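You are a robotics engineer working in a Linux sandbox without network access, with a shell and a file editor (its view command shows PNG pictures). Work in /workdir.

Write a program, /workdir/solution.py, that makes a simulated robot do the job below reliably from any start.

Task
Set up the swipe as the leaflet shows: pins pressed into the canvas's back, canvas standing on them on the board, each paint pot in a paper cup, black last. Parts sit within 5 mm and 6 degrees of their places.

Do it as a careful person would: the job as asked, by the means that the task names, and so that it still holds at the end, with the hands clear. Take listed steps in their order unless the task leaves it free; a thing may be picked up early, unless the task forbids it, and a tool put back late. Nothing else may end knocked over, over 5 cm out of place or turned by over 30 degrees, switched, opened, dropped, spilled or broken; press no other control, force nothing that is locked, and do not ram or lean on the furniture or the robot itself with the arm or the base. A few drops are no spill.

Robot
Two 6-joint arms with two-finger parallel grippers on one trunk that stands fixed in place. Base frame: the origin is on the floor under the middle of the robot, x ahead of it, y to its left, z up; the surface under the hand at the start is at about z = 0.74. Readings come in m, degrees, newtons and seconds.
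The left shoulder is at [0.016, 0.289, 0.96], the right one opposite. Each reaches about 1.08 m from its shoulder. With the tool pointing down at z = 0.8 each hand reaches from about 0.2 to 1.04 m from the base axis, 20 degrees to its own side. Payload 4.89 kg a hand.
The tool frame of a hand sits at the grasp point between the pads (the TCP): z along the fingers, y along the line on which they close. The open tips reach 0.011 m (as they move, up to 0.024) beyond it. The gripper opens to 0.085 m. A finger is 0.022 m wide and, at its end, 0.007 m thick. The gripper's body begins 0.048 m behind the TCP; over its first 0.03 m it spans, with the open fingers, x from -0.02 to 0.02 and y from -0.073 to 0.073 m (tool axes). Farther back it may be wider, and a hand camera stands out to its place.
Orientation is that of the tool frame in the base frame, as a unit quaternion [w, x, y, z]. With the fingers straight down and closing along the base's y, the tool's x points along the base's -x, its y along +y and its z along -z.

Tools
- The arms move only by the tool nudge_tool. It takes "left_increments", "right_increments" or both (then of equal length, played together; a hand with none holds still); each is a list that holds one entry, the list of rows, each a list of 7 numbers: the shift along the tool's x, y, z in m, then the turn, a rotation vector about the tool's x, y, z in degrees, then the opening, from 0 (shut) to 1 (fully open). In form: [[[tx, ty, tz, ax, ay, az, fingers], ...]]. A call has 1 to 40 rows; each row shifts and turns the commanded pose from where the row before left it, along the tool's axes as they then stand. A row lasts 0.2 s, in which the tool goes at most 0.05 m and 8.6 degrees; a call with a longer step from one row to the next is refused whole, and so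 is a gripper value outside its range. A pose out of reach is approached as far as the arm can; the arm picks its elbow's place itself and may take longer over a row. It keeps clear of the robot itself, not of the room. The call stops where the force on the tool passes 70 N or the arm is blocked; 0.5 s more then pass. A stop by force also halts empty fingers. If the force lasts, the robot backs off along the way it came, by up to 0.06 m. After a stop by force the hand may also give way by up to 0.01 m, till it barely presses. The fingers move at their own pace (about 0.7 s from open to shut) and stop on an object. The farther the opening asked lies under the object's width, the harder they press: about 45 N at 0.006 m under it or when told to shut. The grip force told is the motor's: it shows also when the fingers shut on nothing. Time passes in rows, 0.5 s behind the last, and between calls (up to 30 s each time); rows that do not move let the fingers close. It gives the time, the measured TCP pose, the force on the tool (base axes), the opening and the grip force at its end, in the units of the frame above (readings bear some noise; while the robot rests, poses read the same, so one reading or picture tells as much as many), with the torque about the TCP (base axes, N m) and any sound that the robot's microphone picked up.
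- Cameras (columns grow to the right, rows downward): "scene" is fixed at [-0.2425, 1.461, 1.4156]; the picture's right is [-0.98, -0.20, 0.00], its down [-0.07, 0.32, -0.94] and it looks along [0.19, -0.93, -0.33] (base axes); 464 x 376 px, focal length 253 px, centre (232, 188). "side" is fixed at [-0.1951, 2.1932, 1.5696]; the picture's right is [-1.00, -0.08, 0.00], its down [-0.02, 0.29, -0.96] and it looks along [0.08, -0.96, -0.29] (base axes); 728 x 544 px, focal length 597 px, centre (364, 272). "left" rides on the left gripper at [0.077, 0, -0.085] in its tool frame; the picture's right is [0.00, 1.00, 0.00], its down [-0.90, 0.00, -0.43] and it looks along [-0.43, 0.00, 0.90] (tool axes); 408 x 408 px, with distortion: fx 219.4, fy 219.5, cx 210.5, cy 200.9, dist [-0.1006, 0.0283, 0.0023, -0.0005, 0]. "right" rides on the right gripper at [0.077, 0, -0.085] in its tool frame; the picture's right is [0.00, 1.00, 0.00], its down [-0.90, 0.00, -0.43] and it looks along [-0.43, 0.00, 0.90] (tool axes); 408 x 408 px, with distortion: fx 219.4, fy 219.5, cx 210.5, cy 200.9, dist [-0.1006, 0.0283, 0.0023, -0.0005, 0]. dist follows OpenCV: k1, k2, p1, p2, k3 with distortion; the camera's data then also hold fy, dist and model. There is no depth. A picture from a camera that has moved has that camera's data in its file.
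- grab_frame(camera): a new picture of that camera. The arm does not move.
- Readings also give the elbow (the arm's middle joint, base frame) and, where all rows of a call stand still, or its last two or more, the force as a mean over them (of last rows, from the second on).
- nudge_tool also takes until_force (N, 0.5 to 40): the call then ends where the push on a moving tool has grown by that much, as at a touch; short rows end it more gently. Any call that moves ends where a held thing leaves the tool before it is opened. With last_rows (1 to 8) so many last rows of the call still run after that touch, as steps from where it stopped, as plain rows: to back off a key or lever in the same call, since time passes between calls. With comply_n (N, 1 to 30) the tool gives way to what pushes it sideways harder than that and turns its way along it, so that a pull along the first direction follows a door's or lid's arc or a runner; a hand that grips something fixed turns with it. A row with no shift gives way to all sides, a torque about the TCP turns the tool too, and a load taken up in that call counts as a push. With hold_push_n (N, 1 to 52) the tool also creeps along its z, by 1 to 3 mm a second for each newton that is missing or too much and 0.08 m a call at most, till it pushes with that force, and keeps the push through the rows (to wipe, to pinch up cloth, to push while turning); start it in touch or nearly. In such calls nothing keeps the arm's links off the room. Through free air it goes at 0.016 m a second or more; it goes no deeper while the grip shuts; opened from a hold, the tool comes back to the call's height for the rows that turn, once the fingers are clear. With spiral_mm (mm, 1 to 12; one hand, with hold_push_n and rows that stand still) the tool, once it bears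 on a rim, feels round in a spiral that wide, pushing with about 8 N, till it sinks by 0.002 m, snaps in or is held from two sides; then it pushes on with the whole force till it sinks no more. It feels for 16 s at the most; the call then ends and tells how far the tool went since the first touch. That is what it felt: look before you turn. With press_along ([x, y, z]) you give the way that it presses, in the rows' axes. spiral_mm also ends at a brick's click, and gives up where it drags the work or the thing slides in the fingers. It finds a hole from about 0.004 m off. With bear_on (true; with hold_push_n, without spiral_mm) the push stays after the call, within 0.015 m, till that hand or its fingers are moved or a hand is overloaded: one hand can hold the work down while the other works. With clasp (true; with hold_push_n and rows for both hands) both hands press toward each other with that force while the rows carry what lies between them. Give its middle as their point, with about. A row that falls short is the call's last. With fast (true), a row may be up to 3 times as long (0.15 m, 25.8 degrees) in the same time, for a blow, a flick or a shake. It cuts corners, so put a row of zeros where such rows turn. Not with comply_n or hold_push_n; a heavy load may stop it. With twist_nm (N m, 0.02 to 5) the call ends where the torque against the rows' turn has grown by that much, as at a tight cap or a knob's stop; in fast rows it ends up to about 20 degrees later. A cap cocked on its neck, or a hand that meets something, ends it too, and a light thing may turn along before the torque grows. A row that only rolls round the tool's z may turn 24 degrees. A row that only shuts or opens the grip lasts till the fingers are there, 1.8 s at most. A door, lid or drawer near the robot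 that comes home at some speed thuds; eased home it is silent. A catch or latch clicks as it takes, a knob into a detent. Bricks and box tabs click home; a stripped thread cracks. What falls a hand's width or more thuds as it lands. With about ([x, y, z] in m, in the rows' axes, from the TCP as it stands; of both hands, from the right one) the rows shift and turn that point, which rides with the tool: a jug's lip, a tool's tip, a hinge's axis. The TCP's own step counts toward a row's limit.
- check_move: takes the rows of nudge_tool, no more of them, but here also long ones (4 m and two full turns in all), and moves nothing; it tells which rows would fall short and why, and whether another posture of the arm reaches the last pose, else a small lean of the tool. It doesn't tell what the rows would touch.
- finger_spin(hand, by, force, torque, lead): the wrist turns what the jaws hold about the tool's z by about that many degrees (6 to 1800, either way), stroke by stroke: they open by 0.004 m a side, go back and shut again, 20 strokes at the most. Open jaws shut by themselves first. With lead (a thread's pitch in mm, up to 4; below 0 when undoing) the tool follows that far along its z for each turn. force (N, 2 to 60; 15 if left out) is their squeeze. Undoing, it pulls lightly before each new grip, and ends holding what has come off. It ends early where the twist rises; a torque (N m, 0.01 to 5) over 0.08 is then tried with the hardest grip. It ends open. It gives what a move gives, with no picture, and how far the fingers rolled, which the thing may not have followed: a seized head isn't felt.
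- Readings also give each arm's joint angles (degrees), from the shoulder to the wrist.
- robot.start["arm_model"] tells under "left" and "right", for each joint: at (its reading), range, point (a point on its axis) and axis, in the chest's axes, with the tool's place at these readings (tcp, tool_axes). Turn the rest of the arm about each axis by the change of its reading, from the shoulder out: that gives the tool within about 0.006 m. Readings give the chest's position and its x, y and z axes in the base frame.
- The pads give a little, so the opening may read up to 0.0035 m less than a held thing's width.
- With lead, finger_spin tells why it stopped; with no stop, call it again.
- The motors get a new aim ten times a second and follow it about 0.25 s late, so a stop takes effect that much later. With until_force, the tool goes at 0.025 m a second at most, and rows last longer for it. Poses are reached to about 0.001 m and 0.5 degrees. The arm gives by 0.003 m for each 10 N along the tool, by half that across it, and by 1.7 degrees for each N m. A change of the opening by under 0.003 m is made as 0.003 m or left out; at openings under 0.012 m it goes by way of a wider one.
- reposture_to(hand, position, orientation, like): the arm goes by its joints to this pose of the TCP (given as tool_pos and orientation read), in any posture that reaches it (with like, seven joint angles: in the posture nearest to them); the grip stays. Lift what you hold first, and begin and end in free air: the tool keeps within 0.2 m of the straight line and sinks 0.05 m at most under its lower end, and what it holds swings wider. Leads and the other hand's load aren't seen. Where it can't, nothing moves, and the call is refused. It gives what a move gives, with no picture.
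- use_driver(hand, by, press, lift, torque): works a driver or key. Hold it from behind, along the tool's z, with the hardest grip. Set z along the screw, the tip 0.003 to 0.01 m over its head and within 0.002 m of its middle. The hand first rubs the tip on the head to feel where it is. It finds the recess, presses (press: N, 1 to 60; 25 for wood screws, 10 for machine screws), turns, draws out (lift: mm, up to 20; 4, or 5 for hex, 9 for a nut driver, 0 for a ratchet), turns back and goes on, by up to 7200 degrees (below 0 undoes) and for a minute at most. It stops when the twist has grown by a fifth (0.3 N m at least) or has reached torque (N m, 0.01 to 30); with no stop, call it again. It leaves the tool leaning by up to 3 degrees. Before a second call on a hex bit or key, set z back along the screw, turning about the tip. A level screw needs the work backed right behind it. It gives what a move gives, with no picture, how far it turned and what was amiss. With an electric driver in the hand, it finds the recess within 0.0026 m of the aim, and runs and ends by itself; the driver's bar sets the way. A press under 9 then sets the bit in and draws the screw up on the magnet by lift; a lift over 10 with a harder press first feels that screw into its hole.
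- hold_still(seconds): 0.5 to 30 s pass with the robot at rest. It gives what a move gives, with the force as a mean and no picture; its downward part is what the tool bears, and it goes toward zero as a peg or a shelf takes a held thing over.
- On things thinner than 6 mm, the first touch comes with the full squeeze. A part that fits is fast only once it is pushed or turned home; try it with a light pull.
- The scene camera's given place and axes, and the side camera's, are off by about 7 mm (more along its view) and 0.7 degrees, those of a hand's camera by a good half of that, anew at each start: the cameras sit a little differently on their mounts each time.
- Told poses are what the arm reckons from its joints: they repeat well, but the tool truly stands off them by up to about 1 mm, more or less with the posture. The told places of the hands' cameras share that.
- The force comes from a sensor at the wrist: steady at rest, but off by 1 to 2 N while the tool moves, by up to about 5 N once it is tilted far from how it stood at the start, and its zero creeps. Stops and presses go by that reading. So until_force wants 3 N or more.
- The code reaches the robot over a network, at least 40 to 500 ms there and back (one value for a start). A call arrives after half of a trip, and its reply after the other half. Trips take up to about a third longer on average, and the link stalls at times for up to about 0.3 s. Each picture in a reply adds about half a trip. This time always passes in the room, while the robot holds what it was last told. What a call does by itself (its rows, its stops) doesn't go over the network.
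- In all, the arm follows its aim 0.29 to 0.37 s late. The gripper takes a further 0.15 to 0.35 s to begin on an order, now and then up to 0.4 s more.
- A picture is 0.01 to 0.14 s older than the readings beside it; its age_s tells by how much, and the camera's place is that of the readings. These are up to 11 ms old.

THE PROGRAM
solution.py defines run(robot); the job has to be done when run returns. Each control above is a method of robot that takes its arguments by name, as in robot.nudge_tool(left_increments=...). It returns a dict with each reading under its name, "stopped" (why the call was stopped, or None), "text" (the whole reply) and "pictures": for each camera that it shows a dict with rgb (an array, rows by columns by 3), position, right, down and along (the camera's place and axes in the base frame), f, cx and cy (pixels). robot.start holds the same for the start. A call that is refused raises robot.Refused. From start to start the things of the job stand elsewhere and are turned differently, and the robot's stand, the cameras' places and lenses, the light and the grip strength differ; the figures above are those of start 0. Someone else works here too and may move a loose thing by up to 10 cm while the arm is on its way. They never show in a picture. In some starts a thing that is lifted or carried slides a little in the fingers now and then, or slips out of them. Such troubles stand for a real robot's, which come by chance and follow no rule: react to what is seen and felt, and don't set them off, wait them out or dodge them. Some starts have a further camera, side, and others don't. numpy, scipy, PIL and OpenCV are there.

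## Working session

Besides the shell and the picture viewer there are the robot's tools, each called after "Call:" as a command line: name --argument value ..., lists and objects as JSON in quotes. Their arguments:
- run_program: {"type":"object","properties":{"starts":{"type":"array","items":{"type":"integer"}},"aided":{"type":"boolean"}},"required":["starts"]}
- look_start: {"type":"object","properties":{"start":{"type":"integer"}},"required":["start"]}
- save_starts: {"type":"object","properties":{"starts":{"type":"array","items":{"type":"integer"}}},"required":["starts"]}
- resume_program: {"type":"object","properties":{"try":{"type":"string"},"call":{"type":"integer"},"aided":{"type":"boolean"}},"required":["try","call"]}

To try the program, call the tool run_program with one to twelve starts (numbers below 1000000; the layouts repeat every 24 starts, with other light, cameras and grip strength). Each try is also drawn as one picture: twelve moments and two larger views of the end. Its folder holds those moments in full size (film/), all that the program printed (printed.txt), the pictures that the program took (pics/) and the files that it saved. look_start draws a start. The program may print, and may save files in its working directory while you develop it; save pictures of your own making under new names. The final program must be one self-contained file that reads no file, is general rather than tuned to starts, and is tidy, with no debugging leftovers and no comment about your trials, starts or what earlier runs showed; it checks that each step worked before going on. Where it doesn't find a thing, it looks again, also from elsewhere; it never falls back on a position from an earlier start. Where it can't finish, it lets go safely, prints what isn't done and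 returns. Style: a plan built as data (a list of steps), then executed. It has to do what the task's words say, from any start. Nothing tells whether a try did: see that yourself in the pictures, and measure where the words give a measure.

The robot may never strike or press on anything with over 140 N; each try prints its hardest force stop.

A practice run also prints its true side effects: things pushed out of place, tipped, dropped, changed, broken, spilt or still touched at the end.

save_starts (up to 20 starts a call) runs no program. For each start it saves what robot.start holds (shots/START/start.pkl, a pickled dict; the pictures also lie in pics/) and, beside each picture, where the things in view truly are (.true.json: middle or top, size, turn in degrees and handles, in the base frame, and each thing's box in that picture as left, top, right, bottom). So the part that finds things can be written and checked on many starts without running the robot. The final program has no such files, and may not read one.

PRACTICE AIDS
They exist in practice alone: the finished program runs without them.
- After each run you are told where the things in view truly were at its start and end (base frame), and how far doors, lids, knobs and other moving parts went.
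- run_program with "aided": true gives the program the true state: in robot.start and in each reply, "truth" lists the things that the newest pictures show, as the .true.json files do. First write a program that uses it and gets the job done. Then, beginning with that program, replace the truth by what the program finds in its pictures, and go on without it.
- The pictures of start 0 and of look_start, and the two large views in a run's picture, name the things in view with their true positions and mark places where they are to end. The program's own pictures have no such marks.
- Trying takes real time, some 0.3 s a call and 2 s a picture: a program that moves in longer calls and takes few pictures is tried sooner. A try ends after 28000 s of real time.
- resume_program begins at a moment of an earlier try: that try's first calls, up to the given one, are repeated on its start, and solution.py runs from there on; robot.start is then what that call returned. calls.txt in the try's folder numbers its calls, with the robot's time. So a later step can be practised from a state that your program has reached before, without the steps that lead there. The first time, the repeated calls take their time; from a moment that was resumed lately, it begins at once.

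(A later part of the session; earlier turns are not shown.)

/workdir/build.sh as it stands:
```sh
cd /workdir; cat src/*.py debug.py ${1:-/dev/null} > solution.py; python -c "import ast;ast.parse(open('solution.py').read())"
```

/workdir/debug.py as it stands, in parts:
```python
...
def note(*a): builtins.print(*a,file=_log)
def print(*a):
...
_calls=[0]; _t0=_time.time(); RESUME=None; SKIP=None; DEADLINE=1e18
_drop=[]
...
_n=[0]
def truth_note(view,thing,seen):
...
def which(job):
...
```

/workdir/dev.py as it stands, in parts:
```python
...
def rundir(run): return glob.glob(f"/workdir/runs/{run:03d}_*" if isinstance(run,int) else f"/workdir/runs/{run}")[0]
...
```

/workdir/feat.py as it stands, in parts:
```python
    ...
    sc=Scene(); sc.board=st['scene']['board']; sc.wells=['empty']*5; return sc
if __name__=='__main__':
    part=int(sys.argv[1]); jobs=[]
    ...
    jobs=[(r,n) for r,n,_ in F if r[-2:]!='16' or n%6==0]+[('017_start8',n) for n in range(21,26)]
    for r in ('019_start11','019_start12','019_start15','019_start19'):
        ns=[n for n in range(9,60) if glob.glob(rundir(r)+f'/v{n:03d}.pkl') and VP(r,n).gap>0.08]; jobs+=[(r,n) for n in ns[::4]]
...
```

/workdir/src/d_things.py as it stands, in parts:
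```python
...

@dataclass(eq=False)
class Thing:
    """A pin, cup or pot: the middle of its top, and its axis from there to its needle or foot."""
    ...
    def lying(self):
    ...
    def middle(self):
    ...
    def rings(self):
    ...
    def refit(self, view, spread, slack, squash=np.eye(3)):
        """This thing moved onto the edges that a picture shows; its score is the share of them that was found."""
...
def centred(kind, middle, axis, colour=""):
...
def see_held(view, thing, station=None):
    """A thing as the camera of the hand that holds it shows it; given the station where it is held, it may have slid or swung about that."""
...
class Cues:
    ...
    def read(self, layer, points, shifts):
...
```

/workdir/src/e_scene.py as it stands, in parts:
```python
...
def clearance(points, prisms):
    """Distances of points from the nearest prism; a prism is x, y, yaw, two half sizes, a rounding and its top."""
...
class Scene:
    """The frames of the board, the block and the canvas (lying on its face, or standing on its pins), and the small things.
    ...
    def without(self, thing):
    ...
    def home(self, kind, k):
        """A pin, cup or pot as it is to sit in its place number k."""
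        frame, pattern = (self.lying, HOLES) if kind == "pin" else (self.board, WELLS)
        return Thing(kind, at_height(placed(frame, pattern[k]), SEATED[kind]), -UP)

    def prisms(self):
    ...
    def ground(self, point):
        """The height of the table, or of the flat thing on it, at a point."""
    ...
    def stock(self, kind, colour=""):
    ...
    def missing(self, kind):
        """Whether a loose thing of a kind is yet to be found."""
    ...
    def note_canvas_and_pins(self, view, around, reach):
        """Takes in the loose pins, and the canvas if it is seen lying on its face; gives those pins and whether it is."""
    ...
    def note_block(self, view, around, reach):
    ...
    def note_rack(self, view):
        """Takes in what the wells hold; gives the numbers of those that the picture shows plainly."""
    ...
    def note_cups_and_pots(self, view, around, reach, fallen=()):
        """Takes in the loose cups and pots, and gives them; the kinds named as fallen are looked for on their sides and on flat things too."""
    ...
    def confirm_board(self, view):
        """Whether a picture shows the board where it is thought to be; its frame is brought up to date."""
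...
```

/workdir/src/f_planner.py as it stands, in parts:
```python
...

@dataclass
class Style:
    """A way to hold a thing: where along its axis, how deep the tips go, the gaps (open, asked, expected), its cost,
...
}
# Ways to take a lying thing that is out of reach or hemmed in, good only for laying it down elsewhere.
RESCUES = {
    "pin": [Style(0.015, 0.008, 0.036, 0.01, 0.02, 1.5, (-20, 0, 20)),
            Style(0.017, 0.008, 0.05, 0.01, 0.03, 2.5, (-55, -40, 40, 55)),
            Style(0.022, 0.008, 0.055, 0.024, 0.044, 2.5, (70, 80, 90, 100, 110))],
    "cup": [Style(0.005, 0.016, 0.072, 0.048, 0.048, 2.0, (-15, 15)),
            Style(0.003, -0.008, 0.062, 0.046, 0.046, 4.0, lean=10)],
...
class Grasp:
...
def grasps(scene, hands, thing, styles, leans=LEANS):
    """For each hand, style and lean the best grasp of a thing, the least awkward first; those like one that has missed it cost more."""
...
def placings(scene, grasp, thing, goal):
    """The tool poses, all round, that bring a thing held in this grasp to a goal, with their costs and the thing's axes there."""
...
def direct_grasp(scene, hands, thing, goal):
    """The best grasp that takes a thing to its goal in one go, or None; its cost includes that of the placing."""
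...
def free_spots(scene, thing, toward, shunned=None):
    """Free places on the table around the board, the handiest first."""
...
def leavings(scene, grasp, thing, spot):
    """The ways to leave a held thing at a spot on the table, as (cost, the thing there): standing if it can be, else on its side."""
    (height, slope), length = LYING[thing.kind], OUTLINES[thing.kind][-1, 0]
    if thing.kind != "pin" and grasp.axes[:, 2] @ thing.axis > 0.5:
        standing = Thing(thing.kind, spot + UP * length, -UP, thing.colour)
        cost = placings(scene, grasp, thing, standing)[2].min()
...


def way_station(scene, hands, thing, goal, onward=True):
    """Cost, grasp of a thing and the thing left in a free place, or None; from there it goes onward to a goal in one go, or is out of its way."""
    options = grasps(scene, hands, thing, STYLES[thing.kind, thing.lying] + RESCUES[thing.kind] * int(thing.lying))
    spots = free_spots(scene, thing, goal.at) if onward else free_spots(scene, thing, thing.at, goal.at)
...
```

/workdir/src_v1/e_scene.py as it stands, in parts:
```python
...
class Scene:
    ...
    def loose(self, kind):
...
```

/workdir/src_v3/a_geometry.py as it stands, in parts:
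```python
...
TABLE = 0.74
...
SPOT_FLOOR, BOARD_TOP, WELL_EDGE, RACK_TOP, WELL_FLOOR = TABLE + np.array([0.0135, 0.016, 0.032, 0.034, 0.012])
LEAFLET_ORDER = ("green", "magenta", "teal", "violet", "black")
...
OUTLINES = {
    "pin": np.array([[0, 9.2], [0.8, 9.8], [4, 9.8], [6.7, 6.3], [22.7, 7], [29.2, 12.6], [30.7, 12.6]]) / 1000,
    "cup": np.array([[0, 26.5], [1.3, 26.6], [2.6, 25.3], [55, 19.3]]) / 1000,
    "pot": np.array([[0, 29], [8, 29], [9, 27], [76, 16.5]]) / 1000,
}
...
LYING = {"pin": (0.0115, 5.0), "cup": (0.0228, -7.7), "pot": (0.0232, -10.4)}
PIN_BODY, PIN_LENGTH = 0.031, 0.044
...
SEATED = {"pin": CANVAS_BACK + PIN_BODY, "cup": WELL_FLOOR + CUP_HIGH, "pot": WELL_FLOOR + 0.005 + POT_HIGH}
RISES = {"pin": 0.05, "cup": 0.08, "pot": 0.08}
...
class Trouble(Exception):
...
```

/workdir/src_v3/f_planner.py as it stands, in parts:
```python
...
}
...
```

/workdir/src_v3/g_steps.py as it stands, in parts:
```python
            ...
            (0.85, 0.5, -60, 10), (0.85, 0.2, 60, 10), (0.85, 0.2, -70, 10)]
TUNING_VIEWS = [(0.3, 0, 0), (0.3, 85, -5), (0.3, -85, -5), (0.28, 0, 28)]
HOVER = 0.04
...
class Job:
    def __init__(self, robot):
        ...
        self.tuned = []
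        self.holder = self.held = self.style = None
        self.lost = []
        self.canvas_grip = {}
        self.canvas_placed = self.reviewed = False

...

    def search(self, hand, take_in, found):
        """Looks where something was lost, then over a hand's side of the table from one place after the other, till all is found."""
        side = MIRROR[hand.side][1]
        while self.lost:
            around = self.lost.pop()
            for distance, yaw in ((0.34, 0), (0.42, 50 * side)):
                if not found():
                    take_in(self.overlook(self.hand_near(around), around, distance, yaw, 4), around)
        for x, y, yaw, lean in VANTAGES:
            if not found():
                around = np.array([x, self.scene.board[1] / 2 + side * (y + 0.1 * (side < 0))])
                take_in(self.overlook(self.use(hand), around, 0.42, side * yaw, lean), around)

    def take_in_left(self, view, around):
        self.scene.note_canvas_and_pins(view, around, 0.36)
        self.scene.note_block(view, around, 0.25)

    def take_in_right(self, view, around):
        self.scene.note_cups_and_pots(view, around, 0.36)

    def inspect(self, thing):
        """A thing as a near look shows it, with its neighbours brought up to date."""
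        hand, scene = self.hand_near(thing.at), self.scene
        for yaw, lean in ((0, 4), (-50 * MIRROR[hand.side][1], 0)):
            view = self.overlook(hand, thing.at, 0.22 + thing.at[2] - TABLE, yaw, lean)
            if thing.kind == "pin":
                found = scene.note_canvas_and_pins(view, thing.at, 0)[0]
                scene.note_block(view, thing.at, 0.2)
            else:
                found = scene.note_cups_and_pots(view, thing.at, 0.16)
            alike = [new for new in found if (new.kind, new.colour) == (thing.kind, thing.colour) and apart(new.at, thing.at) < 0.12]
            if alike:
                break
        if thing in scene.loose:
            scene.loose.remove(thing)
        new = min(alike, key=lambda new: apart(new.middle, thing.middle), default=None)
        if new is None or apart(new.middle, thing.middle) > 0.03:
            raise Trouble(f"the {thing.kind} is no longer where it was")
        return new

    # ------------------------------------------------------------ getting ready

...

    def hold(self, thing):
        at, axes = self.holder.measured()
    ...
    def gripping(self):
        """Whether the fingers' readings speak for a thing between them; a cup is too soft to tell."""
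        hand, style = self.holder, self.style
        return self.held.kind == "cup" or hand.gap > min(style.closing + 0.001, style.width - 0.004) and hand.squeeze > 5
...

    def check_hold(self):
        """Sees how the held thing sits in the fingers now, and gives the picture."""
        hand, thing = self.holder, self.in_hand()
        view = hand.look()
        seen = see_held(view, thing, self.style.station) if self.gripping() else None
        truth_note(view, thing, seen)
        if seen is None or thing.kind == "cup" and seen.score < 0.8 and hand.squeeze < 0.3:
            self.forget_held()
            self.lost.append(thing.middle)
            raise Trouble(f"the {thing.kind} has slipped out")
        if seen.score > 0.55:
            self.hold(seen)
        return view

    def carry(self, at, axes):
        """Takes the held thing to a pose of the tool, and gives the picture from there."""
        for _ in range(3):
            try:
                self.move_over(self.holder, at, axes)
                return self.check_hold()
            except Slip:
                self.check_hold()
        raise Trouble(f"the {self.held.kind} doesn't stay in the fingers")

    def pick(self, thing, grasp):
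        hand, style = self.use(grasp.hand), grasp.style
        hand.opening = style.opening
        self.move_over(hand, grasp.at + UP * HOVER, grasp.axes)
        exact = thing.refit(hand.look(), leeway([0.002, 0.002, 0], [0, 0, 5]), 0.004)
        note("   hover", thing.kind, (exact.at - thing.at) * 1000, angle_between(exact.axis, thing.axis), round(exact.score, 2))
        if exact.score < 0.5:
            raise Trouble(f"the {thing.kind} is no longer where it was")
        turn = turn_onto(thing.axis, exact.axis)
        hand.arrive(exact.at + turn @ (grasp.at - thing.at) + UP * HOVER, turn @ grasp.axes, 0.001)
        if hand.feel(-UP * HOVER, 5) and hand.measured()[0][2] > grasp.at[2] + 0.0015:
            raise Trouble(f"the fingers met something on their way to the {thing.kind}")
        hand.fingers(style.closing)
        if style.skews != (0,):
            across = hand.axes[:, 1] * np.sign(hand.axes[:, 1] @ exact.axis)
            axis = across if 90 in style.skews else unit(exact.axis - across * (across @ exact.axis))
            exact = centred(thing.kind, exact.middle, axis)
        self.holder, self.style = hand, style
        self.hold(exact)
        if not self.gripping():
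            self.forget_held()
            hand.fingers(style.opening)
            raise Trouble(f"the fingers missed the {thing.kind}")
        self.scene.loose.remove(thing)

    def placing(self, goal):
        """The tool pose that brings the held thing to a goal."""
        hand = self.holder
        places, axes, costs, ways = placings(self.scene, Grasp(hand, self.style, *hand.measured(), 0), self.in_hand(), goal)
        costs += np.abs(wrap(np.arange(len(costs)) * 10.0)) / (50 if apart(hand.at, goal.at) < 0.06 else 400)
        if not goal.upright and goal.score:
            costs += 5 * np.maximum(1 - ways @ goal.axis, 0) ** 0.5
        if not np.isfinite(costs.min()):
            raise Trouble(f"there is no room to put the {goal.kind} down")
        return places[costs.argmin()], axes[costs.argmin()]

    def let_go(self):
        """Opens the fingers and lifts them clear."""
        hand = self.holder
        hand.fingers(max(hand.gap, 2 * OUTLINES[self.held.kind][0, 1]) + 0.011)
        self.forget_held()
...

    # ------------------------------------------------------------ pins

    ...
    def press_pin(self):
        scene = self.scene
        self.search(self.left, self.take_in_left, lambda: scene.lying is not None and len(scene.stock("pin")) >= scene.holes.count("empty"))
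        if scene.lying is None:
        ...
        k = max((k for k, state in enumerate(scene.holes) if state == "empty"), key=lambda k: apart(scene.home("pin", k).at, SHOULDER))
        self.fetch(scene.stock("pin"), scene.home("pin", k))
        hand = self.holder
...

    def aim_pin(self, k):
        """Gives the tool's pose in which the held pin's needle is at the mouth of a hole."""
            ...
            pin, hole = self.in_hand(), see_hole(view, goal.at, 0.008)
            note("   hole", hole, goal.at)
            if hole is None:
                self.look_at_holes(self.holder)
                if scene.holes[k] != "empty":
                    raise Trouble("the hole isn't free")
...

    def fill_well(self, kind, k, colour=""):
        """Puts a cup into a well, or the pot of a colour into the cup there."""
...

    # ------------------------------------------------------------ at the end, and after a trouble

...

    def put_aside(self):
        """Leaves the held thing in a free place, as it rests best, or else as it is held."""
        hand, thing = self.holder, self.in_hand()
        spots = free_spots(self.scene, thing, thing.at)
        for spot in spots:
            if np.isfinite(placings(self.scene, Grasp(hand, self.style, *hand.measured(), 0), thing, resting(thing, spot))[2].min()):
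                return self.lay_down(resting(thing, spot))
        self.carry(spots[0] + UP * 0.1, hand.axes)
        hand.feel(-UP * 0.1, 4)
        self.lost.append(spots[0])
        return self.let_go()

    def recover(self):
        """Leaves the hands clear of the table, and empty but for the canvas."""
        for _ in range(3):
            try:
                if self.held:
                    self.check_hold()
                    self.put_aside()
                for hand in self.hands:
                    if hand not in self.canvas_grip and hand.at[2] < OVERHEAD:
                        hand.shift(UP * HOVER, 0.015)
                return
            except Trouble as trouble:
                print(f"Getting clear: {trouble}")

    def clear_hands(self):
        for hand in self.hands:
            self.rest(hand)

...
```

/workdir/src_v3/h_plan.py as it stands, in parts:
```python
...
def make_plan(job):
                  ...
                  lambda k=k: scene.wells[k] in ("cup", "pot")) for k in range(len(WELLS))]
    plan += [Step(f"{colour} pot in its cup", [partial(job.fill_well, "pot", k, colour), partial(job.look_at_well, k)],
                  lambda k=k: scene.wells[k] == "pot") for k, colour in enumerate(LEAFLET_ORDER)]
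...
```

```bash
cd /workdir && python3 - <<'E'
s=open('src/f_planner.py').read()
s=s.replace('RESCUES[thing.kind] * int(thing.lying))','RESCUES[thing.kind] * int(not thing.upright))')
s=s.replace('if thing.kind != "pin" and grasp.axes[:, 2] @ thing.axis > 0.5:\n        standing','if thing.kind != "pin" and grasp.style not in RESCUES[thing.kind] and grasp.axes[:, 2] @ thing.axis > 0.5:\n        standing')
s=s.replace("Ways to take a lying thing that is out of reach","Ways to take a fallen thing that is out of reach")
open('src/f_planner.py','w').write(s)

s=open('src/g_steps.py').read()
def sub(a,b,new):
    global s
    i=s.index(a); j=s.index(b,i); s=s[:i]+new+s[j:]
s=s.replace('''        self.lost = []
''','''        self.lost, self.wary = [], False
        self.vantages, self.angles = itertools.cycle(VANTAGES), itertools.cycle(NEAR_VIEWS)
''')
s=s.replace('TUNING_VIEWS =','NEAR_VIEWS = [(-50, 0), (60, 0), (0, -8), (-100, 0)]\nTUNING_VIEWS =')
sub('    def search(','    # ------------------------------------------------------------ getting ready','''    def search(self, hand, take_in, found):
        """Looks where something was lost, then over a hand's side of the table from one place after the other, till all is found."""
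        side = MIRROR[hand.side][1]
        while self.lost:
            around = self.lost.pop()
            for distance, yaw in ((0.34, 0), (0.42, 50 * side)):
                if not found():
                    take_in(self.overlook(self.hand_near(around), around, distance, yaw, 4), around)
        for x, y, yaw, lean in VANTAGES:
            if not found():
                x, y, yaw, lean = next(self.vantages) if self.wary else (x, y, yaw, lean)
                around = np.array([x, self.scene.board[1] / 2 + side * (y + 0.1 * (side < 0))])
                take_in(self.overlook(self.use(hand), around, 0.42, side * yaw, lean), around)

    def take_in_left(self, view, around):
        self.scene.note_canvas_and_pins(view, around, 0.36)
        self.scene.note_block(view, around, 0.25)

    def take_in_right(self, view, around):
        scene = self.scene
        scene.note_cups_and_pots(view, around, 0.36)
        if self.wary:
            scene.note_rack(view)
            scene.note_cups_and_pots(view, around, 0.36, [kind for kind in ("cup", "pot") if scene.missing(kind)])

    def inspect(self, thing):
        """A thing as a near look shows it, with its neighbours brought up to date; where a grasp has missed, the look is from a new side."""
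        hand, scene = self.hand_near(thing.at), self.scene
        missed = any(apart(miss.at, thing.middle) < 0.05 for miss in scene.misses)
        for yaw, lean in (next(self.angles) if missed else (0, 4), next(self.angles)):
            view = self.overlook(hand, thing.middle, 0.22 + thing.at[2] - TABLE, yaw * MIRROR[hand.side][1], lean)
            if thing.kind == "pin":
                found = scene.note_canvas_and_pins(view, thing.at, 0)[0]
                scene.note_block(view, thing.at, 0.2)
            else:
                fallen = thing.lying or scene.ground(thing.at) > TABLE
                found = scene.note_cups_and_pots(view, thing.middle, 0.14, [thing.kind] * int(fallen))
                if scene.ground(thing.at) == RACK_TOP and thing.upright and scene.note_rack(view):
                    found = scene.stock(thing.kind, thing.colour)
            alike = [new for new in found if new in scene.stock(thing.kind, thing.colour) and apart(new.middle, thing.middle) < 0.03]
            if alike:
                return min(alike, key=lambda new: apart(new.middle, thing.middle))
        scene.loose = scene.without(thing).loose
        self.lost.append(thing.middle)
        raise Trouble(f"the {thing.kind} is no longer where it was")

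''')
sub('    def check_hold(','    def carry(','''    def check_hold(self):
        """Sees how the held thing sits in the fingers now, and gives the picture."""
        hand, thing = self.holder, self.in_hand()
        view = hand.look()
        seen = see_held(view, thing)
        note("   tight", (seen.at - thing.at) @ view.tool_axes * 1000, round(seen.score, 2), hand.squeeze)
        if not self.gripping() or thing.kind == "cup" and seen.score < 0.8 and hand.squeeze < 0.3:
            truth_note(view, thing, None)
            self.forget_held()
            self.lost.append(thing.middle)
            raise Trouble(f"the {thing.kind} has slipped out")
        self.slid = seen.score < (0.4 if thing.kind == "pin" else 0.7)
        if self.slid:
            other = see_held(view, thing, self.style.station)
            note("   loose", (other.at - thing.at) @ view.tool_axes * 1000, turn_of(turn_onto(thing.axis, other.axis)) @ view.tool_axes, round(other.score, 2))
            seen = other if other.score > max(0.7, seen.score + 0.15) else seen
        truth_note(view, thing, seen)
        if seen.score > 0.55:
            self.hold(seen)
        return view

''')
s=s.replace("        self.canvas_placed = self.reviewed = False","        self.slid = self.canvas_placed = self.reviewed = False")
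sub('    def pick(','    # ------------------------------------------------------------ pins','''    def pick(self, thing, grasp):
        hand, style = self.use(grasp.hand), grasp.style
        self.scene.misses.append(grasp)
        hand.opening = style.opening
        self.move_over(hand, grasp.at + UP * HOVER, grasp.axes)
        exact = thing.refit(hand.look(), leeway([0.002, 0.002, 0], [0, 0, 5]), 0.004)
        note("   hover", thing.kind, (exact.at - thing.at) * 1000, angle_between(exact.axis, thing.axis), round(exact.score, 2))
        if exact.score < (0.5 if thing.upright else 0.35):
            raise Trouble(f"the {thing.kind} is no longer where it was")
        turn = turn_onto(thing.axis, exact.axis)
        at, axes = exact.at + turn @ (grasp.at - thing.at), turn @ grasp.axes
        hand.arrive(at + UP * HOVER, axes, 0.001)
        if hand.feel(-UP * HOVER, 5) and hand.measured()[0][2] > at[2] + 0.002:
            raise Trouble(f"the fingers met something on their way to the {thing.kind}")
        hand.fingers(style.closing)
        across = axes[:, 1] @ exact.axis
        if thing.kind != "pin" and thing.lying and abs(across) < 0.7:
            exact = centred(thing.kind, exact.middle, unit(exact.axis - axes[:, 1] * across), thing.colour)
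        self.holder, self.style = hand, style
        self.hold(exact)
        if not self.gripping():
            self.forget_held()
            hand.fingers(style.opening)
            raise Trouble(f"the fingers missed the {thing.kind}")
        self.scene.loose.remove(thing)

    def placing(self, goal):
        """The tool pose that brings the held thing to a goal."""
        hand = self.holder
        places, axes, costs, ways = placings(self.scene, Grasp(hand, self.style, *hand.measured(), 0), self.in_hand(), goal)
        costs += np.abs(wrap(np.arange(len(costs)) * 10.0)) / (50 if apart(hand.at, goal.at) < 0.06 else 400)
        costs += 5 * np.maximum(1 - ways @ goal.axis, 0) ** 0.5
        if not np.isfinite(costs.min()):
            raise Trouble(f"there is no room to put the {goal.kind} down")
        return places[costs.argmin()], axes[costs.argmin()]

    def let_go(self):
        """Opens the fingers and lifts them clear."""
        hand = self.holder
        hand.fingers(min(max(hand.gap, 2 * OUTLINES[self.held.kind][0, 1]) + 0.011, FULL_GAP))
        self.forget_held()
        hand.shift(UP * HOVER, 0.012)

    def lay_down(self, goal):
        """Leaves the held thing on the table."""
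        hand = self.holder
        at, axes = self.placing(goal)
        self.carry(at + UP * 0.025, axes)
        at, axes = self.placing(goal)
        hand.arrive(at + UP * 0.02, axes, 0.002)
        hand.feel(UP * (at[2] - hand.measured()[0][2] - (0.002 if goal.kind == "cup" else 0.008)), 4, 0.003)
        left = self.in_hand()
        self.scene.loose.append(centred(goal.kind, at_height(left.middle, goal.middle[2]), goal.axis, left.colour))
        self.let_go()
        return self.scene.loose[-1]

    def make_room(self, place, reach):
        """Takes a loose thing that is near another, or near a goal, to a free spot."""
        near = [other for other in self.scene.loose if other is not place and apart(other.middle, place.middle) < reach]
        for other in sorted(near, key=lambda other: apart(other.middle, place.middle)):
            if way_station(self.scene, self.hands, other, place, onward=False):
                other = self.inspect(other)
                station = way_station(self.scene, self.hands, other, place, onward=False)
                if station:
                    note("   room", other.kind, other.colour, other.at, station[2].at)
                    self.pick(other, station[1])
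                    return self.lay_down(station[2])
        return None

    def fetch(self, goal):
        """Picks up a thing for a goal so that it can go there, moving it or its neighbours to a better place first if it has to."""
        scene = self.scene
        self.make_room(goal, 0.035)
        if not scene.stock(goal.kind, goal.colour):
            raise Trouble(f"no {goal.kind} for it is found")
        thing = min(scene.stock(goal.kind, goal.colour),
                    key=lambda thing: getattr(direct_grasp(scene, self.hands, thing, goal), "cost", 20) - 5 * thing.score
                    + 3 * sum(apart(miss.at, thing.middle) < 0.05 for miss in scene.misses))
        for _ in range(5):
            thing = self.inspect(thing)
            grasp = direct_grasp(scene, self.hands, thing, goal)
            station = way_station(scene, self.hands, thing, goal) if grasp is None or grasp.cost > 9 else None
            note("   plan", thing.kind, thing.colour, thing.at, thing.axis, round(thing.score, 2))
            note("     ", grasp and (grasp.hand.side, grasp.style.opening, round(grasp.cost, 1), round(angle_between(grasp.axes[:, 2], -UP))),
                 station and (round(station[0], 1), station[1].hand.side, station[1].style.skews, round(angle_between(station[1].axes[:, 2], -UP)), station[2].at, station[2].axis))
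            if grasp and not (station and station[0] < grasp.cost):
                return self.pick(thing, grasp)
            if station:
                self.pick(thing, station[1])
                thing = self.lay_down(station[2])
            elif not self.make_room(thing, 0.11):
                scene.misses.append(Grasp(None, None, thing.middle, np.zeros((3, 3)), 0))
                raise Trouble(f"there is no way to take the {thing.kind}")
        raise Trouble(f"the {thing.kind} doesn't come to lie right")

''')
s=s.replace('''                self.move_over(self.holder, at, axes)
                return self.check_hold()
''','''                self.move_over(self.holder, at, axes)
                view = self.check_hold()
                self.scene.misses = [miss for miss in self.scene.misses if miss is not self.grasp]
                return view
''')
s=s.replace("self.holder, self.style = hand, style","self.holder, self.grasp = hand, grasp").replace("self.holder = self.held = self.style = None","self.holder = self.held = self.grasp = None")
s=s.replace("hand, style = self.holder, self.style","hand, style = self.holder, self.grasp.style").replace("self.style.station","self.grasp.style.station").replace("Grasp(hand, self.style, *hand.measured(), 0)","self.grasp_now()")
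s=s.replace('''    def hold(self, thing):''','''    def grasp_now(self):
        return Grasp(self.holder, self.grasp.style, *self.holder.measured(), 0.0)

    def hold(self, thing):''')
sub('        self.fetch(scene.stock("pin")','    def aim_pin','''        self.fetch(scene.home("pin", k))
        hand, (at, axes) = self.holder, self.aim_pin(k)
        hand.arrive(at + UP * 0.003, axes)
        snapped = hand.press_in(26)
        depth, scene.holes[k] = at[2] - hand.at[2], "unknown"
        note("   pressed", snapped, (hand.at - at) * 1000, hand.reply["time_s"], hand.reply["stopped"])
        if not snapped and (depth < PIN_LENGTH - PIN_BODY or apart(hand.at, at) > 0.004):
            hand.shift(UP * (max(depth, 0) + 0.012), 0.005)
            raise Trouble("the pin doesn't go in")
        self.let_go()

''')
s=s.replace('''            note("   hole", hole, goal.at)
            if hole is None:''','''            note("   hole", hole, goal.at)
            if self.slid:
                raise Trouble("the pin has slid in the fingers")
            if hole is None:''')
s=s.replace('''lambda: scene.lying is not None and len(scene.stock("pin")) >= scene.holes.count("empty"))''','''lambda: scene.lying is not None and len(scene.stock("pin")) >= scene.holes.count("empty"))''')
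sub('    def fill_well(','    # ------------------------------------------------------------ at the end','''    def fill_well(self, kind, k):
        """Puts a cup into a well, or the pot that the leaflet shows into the cup there."""
        scene, before = self.scene, "empty" if kind == "cup" else "cup"
        if scene.wells[k] == before:
            self.search(self.right, self.take_in_right, lambda: not scene.missing("cup") and not scene.missing("pot"))
        if scene.wells[k] != before:
            return
        self.reviewed = False
        self.fetch(scene.home(kind, k))
        hand, trusted = self.holder, False
        for _ in range(4):
            at, axes = self.placing(scene.home(kind, k))
            view = self.carry(at + UP * RISES[kind], axes)
            if not scene.confirm_board(view) and not trusted and angle_between(view.pose()[1][:, 2], -UP) < 50:
                self.find_board(hand)
                trusted = True
            elif angle_between(self.in_hand().axis, -UP) < 5:
                at, axes = self.placing(scene.home(kind, k))
                hand.arrive(at + UP * 0.065, axes, 0.001)
                hand.feel(-UP * (0.067 if kind == "cup" else 0.075), 4)
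                note("   down", (hand.measured()[0] - at) * 1000)
                if hand.measured()[0][2] < at[2] + 0.005:
                    scene.wells[k] = "unknown"
                    return self.let_go()
        raise Trouble(f"the {kind} doesn't go into its place")

''')
sub('    def put_aside(','    def clear_hands','''    def put_aside(self):
        """Leaves the held thing in a free place, as it rests best, or else as it is held."""
        hand, thing = self.holder, self.in_hand()
        spots = free_spots(self.scene, thing, thing.at)
        for spot in spots:
            options = leavings(self.scene, self.grasp_now(), thing, spot)
            if options:
                return self.lay_down(min(options, key=lambda option: option[0])[1])
        self.carry(spots[0] + UP * 0.1, hand.axes)
        hand.feel(-UP * 0.1, 4)
        self.lost.append(spots[0])
        return self.let_go()

    def recover(self):
        """Leaves the hands clear of the table, and empty but for the canvas."""
        self.wary = True
        for _ in range(3):
            try:
                if self.held:
                    self.check_hold()
                    self.put_aside()
                for hand in self.hands:
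                    if hand not in self.canvas_grip and hand.at[2] < OVERHEAD:
                        hand.shift(UP * HOVER, 0.015)
                return
            except Trouble as trouble:
                print(f"Getting clear: {trouble}")

''')
open('src/g_steps.py','w').write(s)
s=open('src/e_scene.py').read()
s=s.replace('return Thing(kind, at_height(placed(frame, pattern[k]), SEATED[kind]), -UP)','return Thing(kind, at_height(placed(frame, pattern[k]), SEATED[kind]), -UP, LEAFLET_ORDER[k] if kind == "pot" else "")')
open('src/e_scene.py','w').write(s)
s=open('src/h_plan.py').read()
s=s.replace('partial(job.fill_well, "pot", k, colour)','partial(job.fill_well, "pot", k)')
open('src/h_plan.py','w').write(s)
s=open('src/f_planner.py').read()
s=s.replace("@dataclass\nclass Grasp","@dataclass(eq=False)\nclass Grasp")
open('src/f_planner.py','w').write(s)
E
grep -n "self.style\|resting(" src/*.py; ls *.py; cat tools.py | head -40
```

```text
ana.py
debug.py
dev.py
feat.py
lib.py
main.py
mode.py
solution.py
t1.py
t10.py
t2.py
t3.py
t4.py
t5.py
t6.py
t7.py
t8.py
t9.py
tools.py
x.py
import cv2,numpy as np,pickle,json,glob
def up(path,out,s=3,box=None):
    im=cv2.imread(path)
    if box: im=im[box[1]:box[3],box[0]:box[2]]
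    cv2.imwrite(out,cv2.resize(im,None,fx=s,fy=s,interpolation=cv2.INTER_CUBIC))
def truth(n):
    d={}
    out=[]
    for f in glob.glob(f'shots/{n}/pics/*.true.json'):
        for t in json.load(open(f))['things']:
            k=(t['name'],tuple(t['centre']))
            if k not in d: d[k]=1; out.append(t)
    return out
def sheet(fs,out='pics/a.png',cols=3,s=1.2,box=None,flip=False):
    ims=[]
    for f in fs:
        im=cv2.imread(f) if isinstance(f,str) else f
        if box: im=im[box[1]:box[3],box[0]:box[2]]
        if flip: im=im[::-1,::-1]
        im=cv2.resize(im,None,fx=s,fy=s,interpolation=cv2.INTER_CUBIC)
        if isinstance(f,str): cv2.putText(im,f.split('/')[-1][:-4],(3,14),0,0.5,(0,0,255),1)
        ims.append(im)
    while len(ims)%cols: ims.append(ims[0]*0)
    cv2.imwrite(out,np.vstack([np.hstack(ims[i:i+cols]) for i in range(0,len(ims),cols)]))
def load(f):
    p=json.load(open(f[:-4]+'.json'))
    for k in ('position','right','down','along','dist'):
        if k in p: p[k]=np.array(p[k],float)
    p['rgb']=cv2.imread(f)[...,::-1].copy()
    return p
def pics(run,cam='*'):
    d=glob.glob(f'runs/{run:03d}_*')[0]
    return [f for f in sorted(glob.glob(f'{d}/pics/*_{cam}.png')) if '/000_' not in f]
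from lib import *
def ortho(p,c,half,res,z=None,ex=(1,0,0),ey=(0,1,0),grid=0.01):
    c=np.array(c,float); n=int(half/res)
    a=np.arange(-n,n+1)*res
    X=c+a[:,None,None]*np.array(ex)+a[None,:,None]*np.array(ey)
    uv=project(p,X).astype(np.float32)
    im=cv2.remap(p['rgb'][...,::-1].copy(),uv[...,0],uv[...,1],cv2.INTER_CUBIC)
```

```bash
cd /workdir && python3 - <<'E'
s=open('src/g_steps.py').read()
s=s.replace('''        if self.wary:
            scene.note_rack(view)
            scene.note_cups_and_pots(view, around, 0.36, [kind for kind in ("cup", "pot") if scene.missing(kind)])
''','''        if self.wary and (scene.missing("cup") or scene.missing("pot")):
            scene.note_rack(view)
            scene.note_cups_and_pots(view, around, 0.36, list(filter(scene.missing, ("cup", "pot"))))
''')
s=s.replace('''    def make_room(self, place, reach):
        """Takes a loose thing that is near another, or near a goal, to a free spot."""
        near = [other for other in self.scene.loose if other is not place and apart(other.middle, place.middle) < reach]
''','''    def make_room(self, place, reach, things):
        """Takes one of some loose things that is near another, or near a goal, to a free spot."""
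        near = [other for other in things if other is not place and apart(other.middle, place.middle) < reach]
''')
s=s.replace("self.make_room(goal, 0.035)","self.make_room(goal, 0.045, [thing for thing in scene.loose if scene.ground(thing.middle) > TABLE])").replace("self.make_room(thing, 0.11)","self.make_room(thing, 0.11, scene.loose)")
open('src/g_steps.py','w').write(s)
E
cat > plantest.py <<'E'
from dev import *
import sys
class H:
    def __init__(s,side): s.side=side
hands=(H('left'),H('right'))
def scene_of(run,i):
    fs=sorted(glob.glob(rundir(run)+'/s*.pkl'),key=lambda f:int(f.split('/s')[-1][:-4])); st=pickle.load(open(fs[i],'rb'))
    sc=Scene(); vars(sc).update(st['scene']); sc.loose=[Thing(**t) for t in st['scene']['loose']]; return sc
if __name__=='__main__':
  rng=np.random.default_rng(int(sys.argv[1])); res=Counter(); T=[]
  kinds=sys.argv[2].split(',')
  t00=time.time()
  while time.time()-t00<240:
    kind=rng.choice(kinds)
    if kind=='pin':
        sc=scene_of(rng.choice(['019_start10','019_start13','019_start20','019_start8']),rng.integers(3,6)); goal=sc.home('pin',sc.holes.index('empty'))
        p=placed(sc.lying,[rng.uniform(-.2,.2),rng.uniform(-0.1,0.1)]) if rng.random()<.6 else placed(sc.block,[rng.uniform(-.15,.15),rng.uniform(-0.07,0.07)])
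    else:
        sc=scene_of(rng.choice(['019_start11','019_start12','019_start15','019_start19']),rng.integers(3,7) if kind=='cup' else rng.integers(7,11)); sc.standing=sc.board.copy()
        src=rng.choice([t for t in sc.loose if t.kind==kind]); sc.loose.remove(src)
        goal=sc.home(kind,int(rng.integers(5))); sc.wells=[('cup' if w!='empty' else w) for w in sc.wells]
        goal=sc.home(kind,sc.wells.index('empty') if 'empty' in sc.wells else int(rng.integers(5)))
        p=src.at[:2]+rng.uniform(0,0.6)*(goal.at-src.at)[:2]+rng.normal(0,0.04,2)
    z=sc.ground(at_height(p,TABLE)); h,sl=LYING[kind]
    t=centred(kind,at_height(p,z+h),heading(rng.uniform(0,360),sl))
    if clearance(t.rings().reshape(-1,3),sc.prisms()).min()<-0.0015 or np.linalg.norm(p)>1.1: continue
    sc.loose.append(t); t0=time.time()
    g=direct_grasp(sc,hands,t,goal); st=way_station(sc,hands,t,goal) if g is None or g.cost>9 else None
    r='direct' if g and not(st and st[0]<g.cost) else ('station %d'%(STYLES[kind,True]+RESCUES[kind]).index(st[1].style)) if st else None
    if r is None:
        near=[o for o in sc.loose if o is not t and apart(o.middle,t.middle)<0.11]
        sc2=copy.copy(sc); sc2.loose=[o for o in sc.loose if o not in near]
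        r='room' if near and (direct_grasp(sc2,hands,t,goal) or way_station(sc2,hands,t,goal)) else 'none'
        if r=='none': print(kind,'none',np.round((p-sc.board[:2])@rot('z',sc.board[2])[:2,:2],3) if kind!='pin' else np.round((p-sc.lying[:2])@rot('z',sc.lying[2])[:2,:2],3),p,round(bearing(t.axis)),round(z,3),len(grasps(sc2,hands,t,STYLES[kind,True]+RESCUES[kind])))
    res[str(kind),r]+=1; T.append(time.time()-t0)
  print(sorted(res.items())); print(np.percentile(T,[50,90,100]))
E
(python3 plantest.py 0 pin > /tmp/p0.txt 2>&1 & python3 plantest.py 1 cup,pot > /tmp/p1.txt 2>&1; wait); tail -n 22 /tmp/p0.txt /tmp/p1.txt
```

```text
==> /tmp/p0.txt <==
pin none [ 0.151 -0.088] [0.9794 0.0228] 121 0.74 0
pin none [-0.059  0.004] [0.8245 0.2315] 154 0.74 0
pin none [ 0.132 -0.065] [0.9773 0.2003] -149 0.74 0
pin none [ 0.111 -0.066] [0.9936 0.1598] -152 0.74 0
pin none [-0.083 -0.009] [0.7613 0.2558] 16 0.74 0
pin none [ 0.118 -0.07 ] [0.9617 0.1961] 122 0.74 0
pin none [-0.053  0.062] [0.8305 0.2897] 174 0.74 0
pin none [ 0.083 -0.006] [0.928  0.2592] 11 0.74 0
pin none [0.147 0.07 ] [1.0312 0.2946] -152 0.74 0
pin none [ 0.183 -0.021] [1.0659 0.204 ] 141 0.74 0
pin none [-0.108  0.005] [0.7185 0.108 ] -67 0.74 0
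pin none [0.17  0.031] [0.9947 0.1454] -69 0.74 0
pin none [ 0.127 -0.082] [0.9725 0.1837] -19 0.74 0
pin none [ 0.124 -0.091] [0.9692 0.1743] 99 0.74 0
pin none [ 0.129 -0.067] [0.9731 0.1993] -173 0.74 0
pin none [0.085 0.005] [0.9686 0.2305] -176 0.74 0
pin none [0.111 0.004] [0.9553 0.2694] 91 0.74 0
[(('pin', 'direct'), 358), (('pin', 'none'), 17), (('pin', 'room'), 17), (('pin', 'station 0'), 193), (('pin', 'station 1'), 16), (('pin', 'station 2'), 128), (('pin', 'station 3'), 61), (('pin', 'station 4'), 119)]
[0.3013 0.5198 0.9049]

==> /tmp/p1.txt <==
cup none [ 0.184 -0.086] [ 0.7138 -0.1735] -83 0.74 0
cup none [ 0.196 -0.037] [ 0.7642 -0.3359] -19 0.74 0
pot none [0.007 0.213] [1.0129 0.0042] 23 0.74 0
[(('cup', 'direct'), 88), (('cup', 'none'), 2), (('cup', 'room'), 17), (('cup', 'station 0'), 31), (('cup', 'station 1'), 11), (('cup', 'station 2'), 13), (('cup', 'station 3'), 4), (('pot', 'direct'), 37), (('pot', 'none'), 1), (('pot', 'room'), 5), (('pot', 'station 0'), 25), (('pot', 'station 1'), 5), (('pot', 'station 2'), 33), (('pot', 'station 3'), 26), (('pot', 'station 4'), 2)]
[0.6675 1.7488 2.9439]
```

```bash
cd /workdir && cat > mode.py <<'E'
DEADLINE=__DEAD__
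def SKIP(job,name):
    w=which(job)
    if w in (10,13,14,20,1): return 'cup' in name or 'looked' in name or 'standing' in name
    return 'pin' in name or 'canvas' in name or 'looked' in name
_rng=np.random.default_rng(5); _dropped=Counter()
_carry=Job.carry
def carry(self,at,axes):
    key=(self.held.kind,self.held.colour,self.scene.wells.count('cup')*(self.held.kind=='cup'))
    if which(self) in (17,18,21,22) and self.held.kind!='pin' and not _dropped[key] and apart(self.holder.at,at)>0.08:
        _dropped[key]+=1
        if _rng.random()<0.75: _drop.append(int(np.random.default_rng(_calls[0]).integers(3,13)))
    return _carry(self,at,axes)
Job.carry=carry
def rescues(job):
    sc=job.scene; job.search(job.left,job.take_in_left,lambda:sc.lying is not None and len(sc.stock('pin'))>=4)
    pin=max(sc.stock('pin'),key=lambda t:min(clearance(t.middle,sc.without(t).prisms()),0.06)-abs(np.linalg.norm(t.at[:2])-0.85)/10)
    for k,skew,lean in ((2,90,0),(2,80,0),(2,110,15),(1,55,0),(1,-40,0),(0,20,0),(0,0,20),(2,90,30),(2,100,-20),(1,-55,20),(1,40,20),(0,-20,30)):
        try:
            pin=job.inspect(pin); st=copy.copy(RESCUES['pin'][k]); st.skews=(skew,)
            gs=grasps(sc,[job.left],pin,[st],[lean,-lean])
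            if not gs: note('RESCUE no grasp',skew); continue
            job.pick(pin,gs[0]); h=job.holder; g0=h.gap
            h.shift(UP*0.06,0.02); job.check_hold(); g1=h.gap; h.shift(-UP*0.04); h.feel(-UP*0.025,4); job.let_go(); sc.loose.append(pin)
            new=job.inspect(pin); note('RESCUE',skew,lean,'gap',g0,g1,'turned',round(wrap(bearing(new.axis)-bearing(pin.axis))),'moved',round(1000*apart(new.middle,pin.middle),1),'v',_n[0]); pin=new
        except Trouble as t:
            note('RESCUE',skew,lean,t); job.recover(); sc.loose=[]; job.search(job.left,job.take_in_left,lambda:any(apart(t.at,pin.at)<0.12 for t in sc.loose)); pin=min(sc.loose,key=lambda t:apart(t.at,pin.at))
_plan2=make_plan
def make_plan(job):
    plan=_plan2(job)
    if which(job)==1: return plan[:2]+[Step('rescues',[lambda:rescues(job)],lambda:False,1)]
    return plan
E
sed -i "s/__DEAD__/$(( $(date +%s) + 3000 ))/" mode.py; sh build.sh mode.py; python3 -c "import solution"
```

```text
(no output)
```

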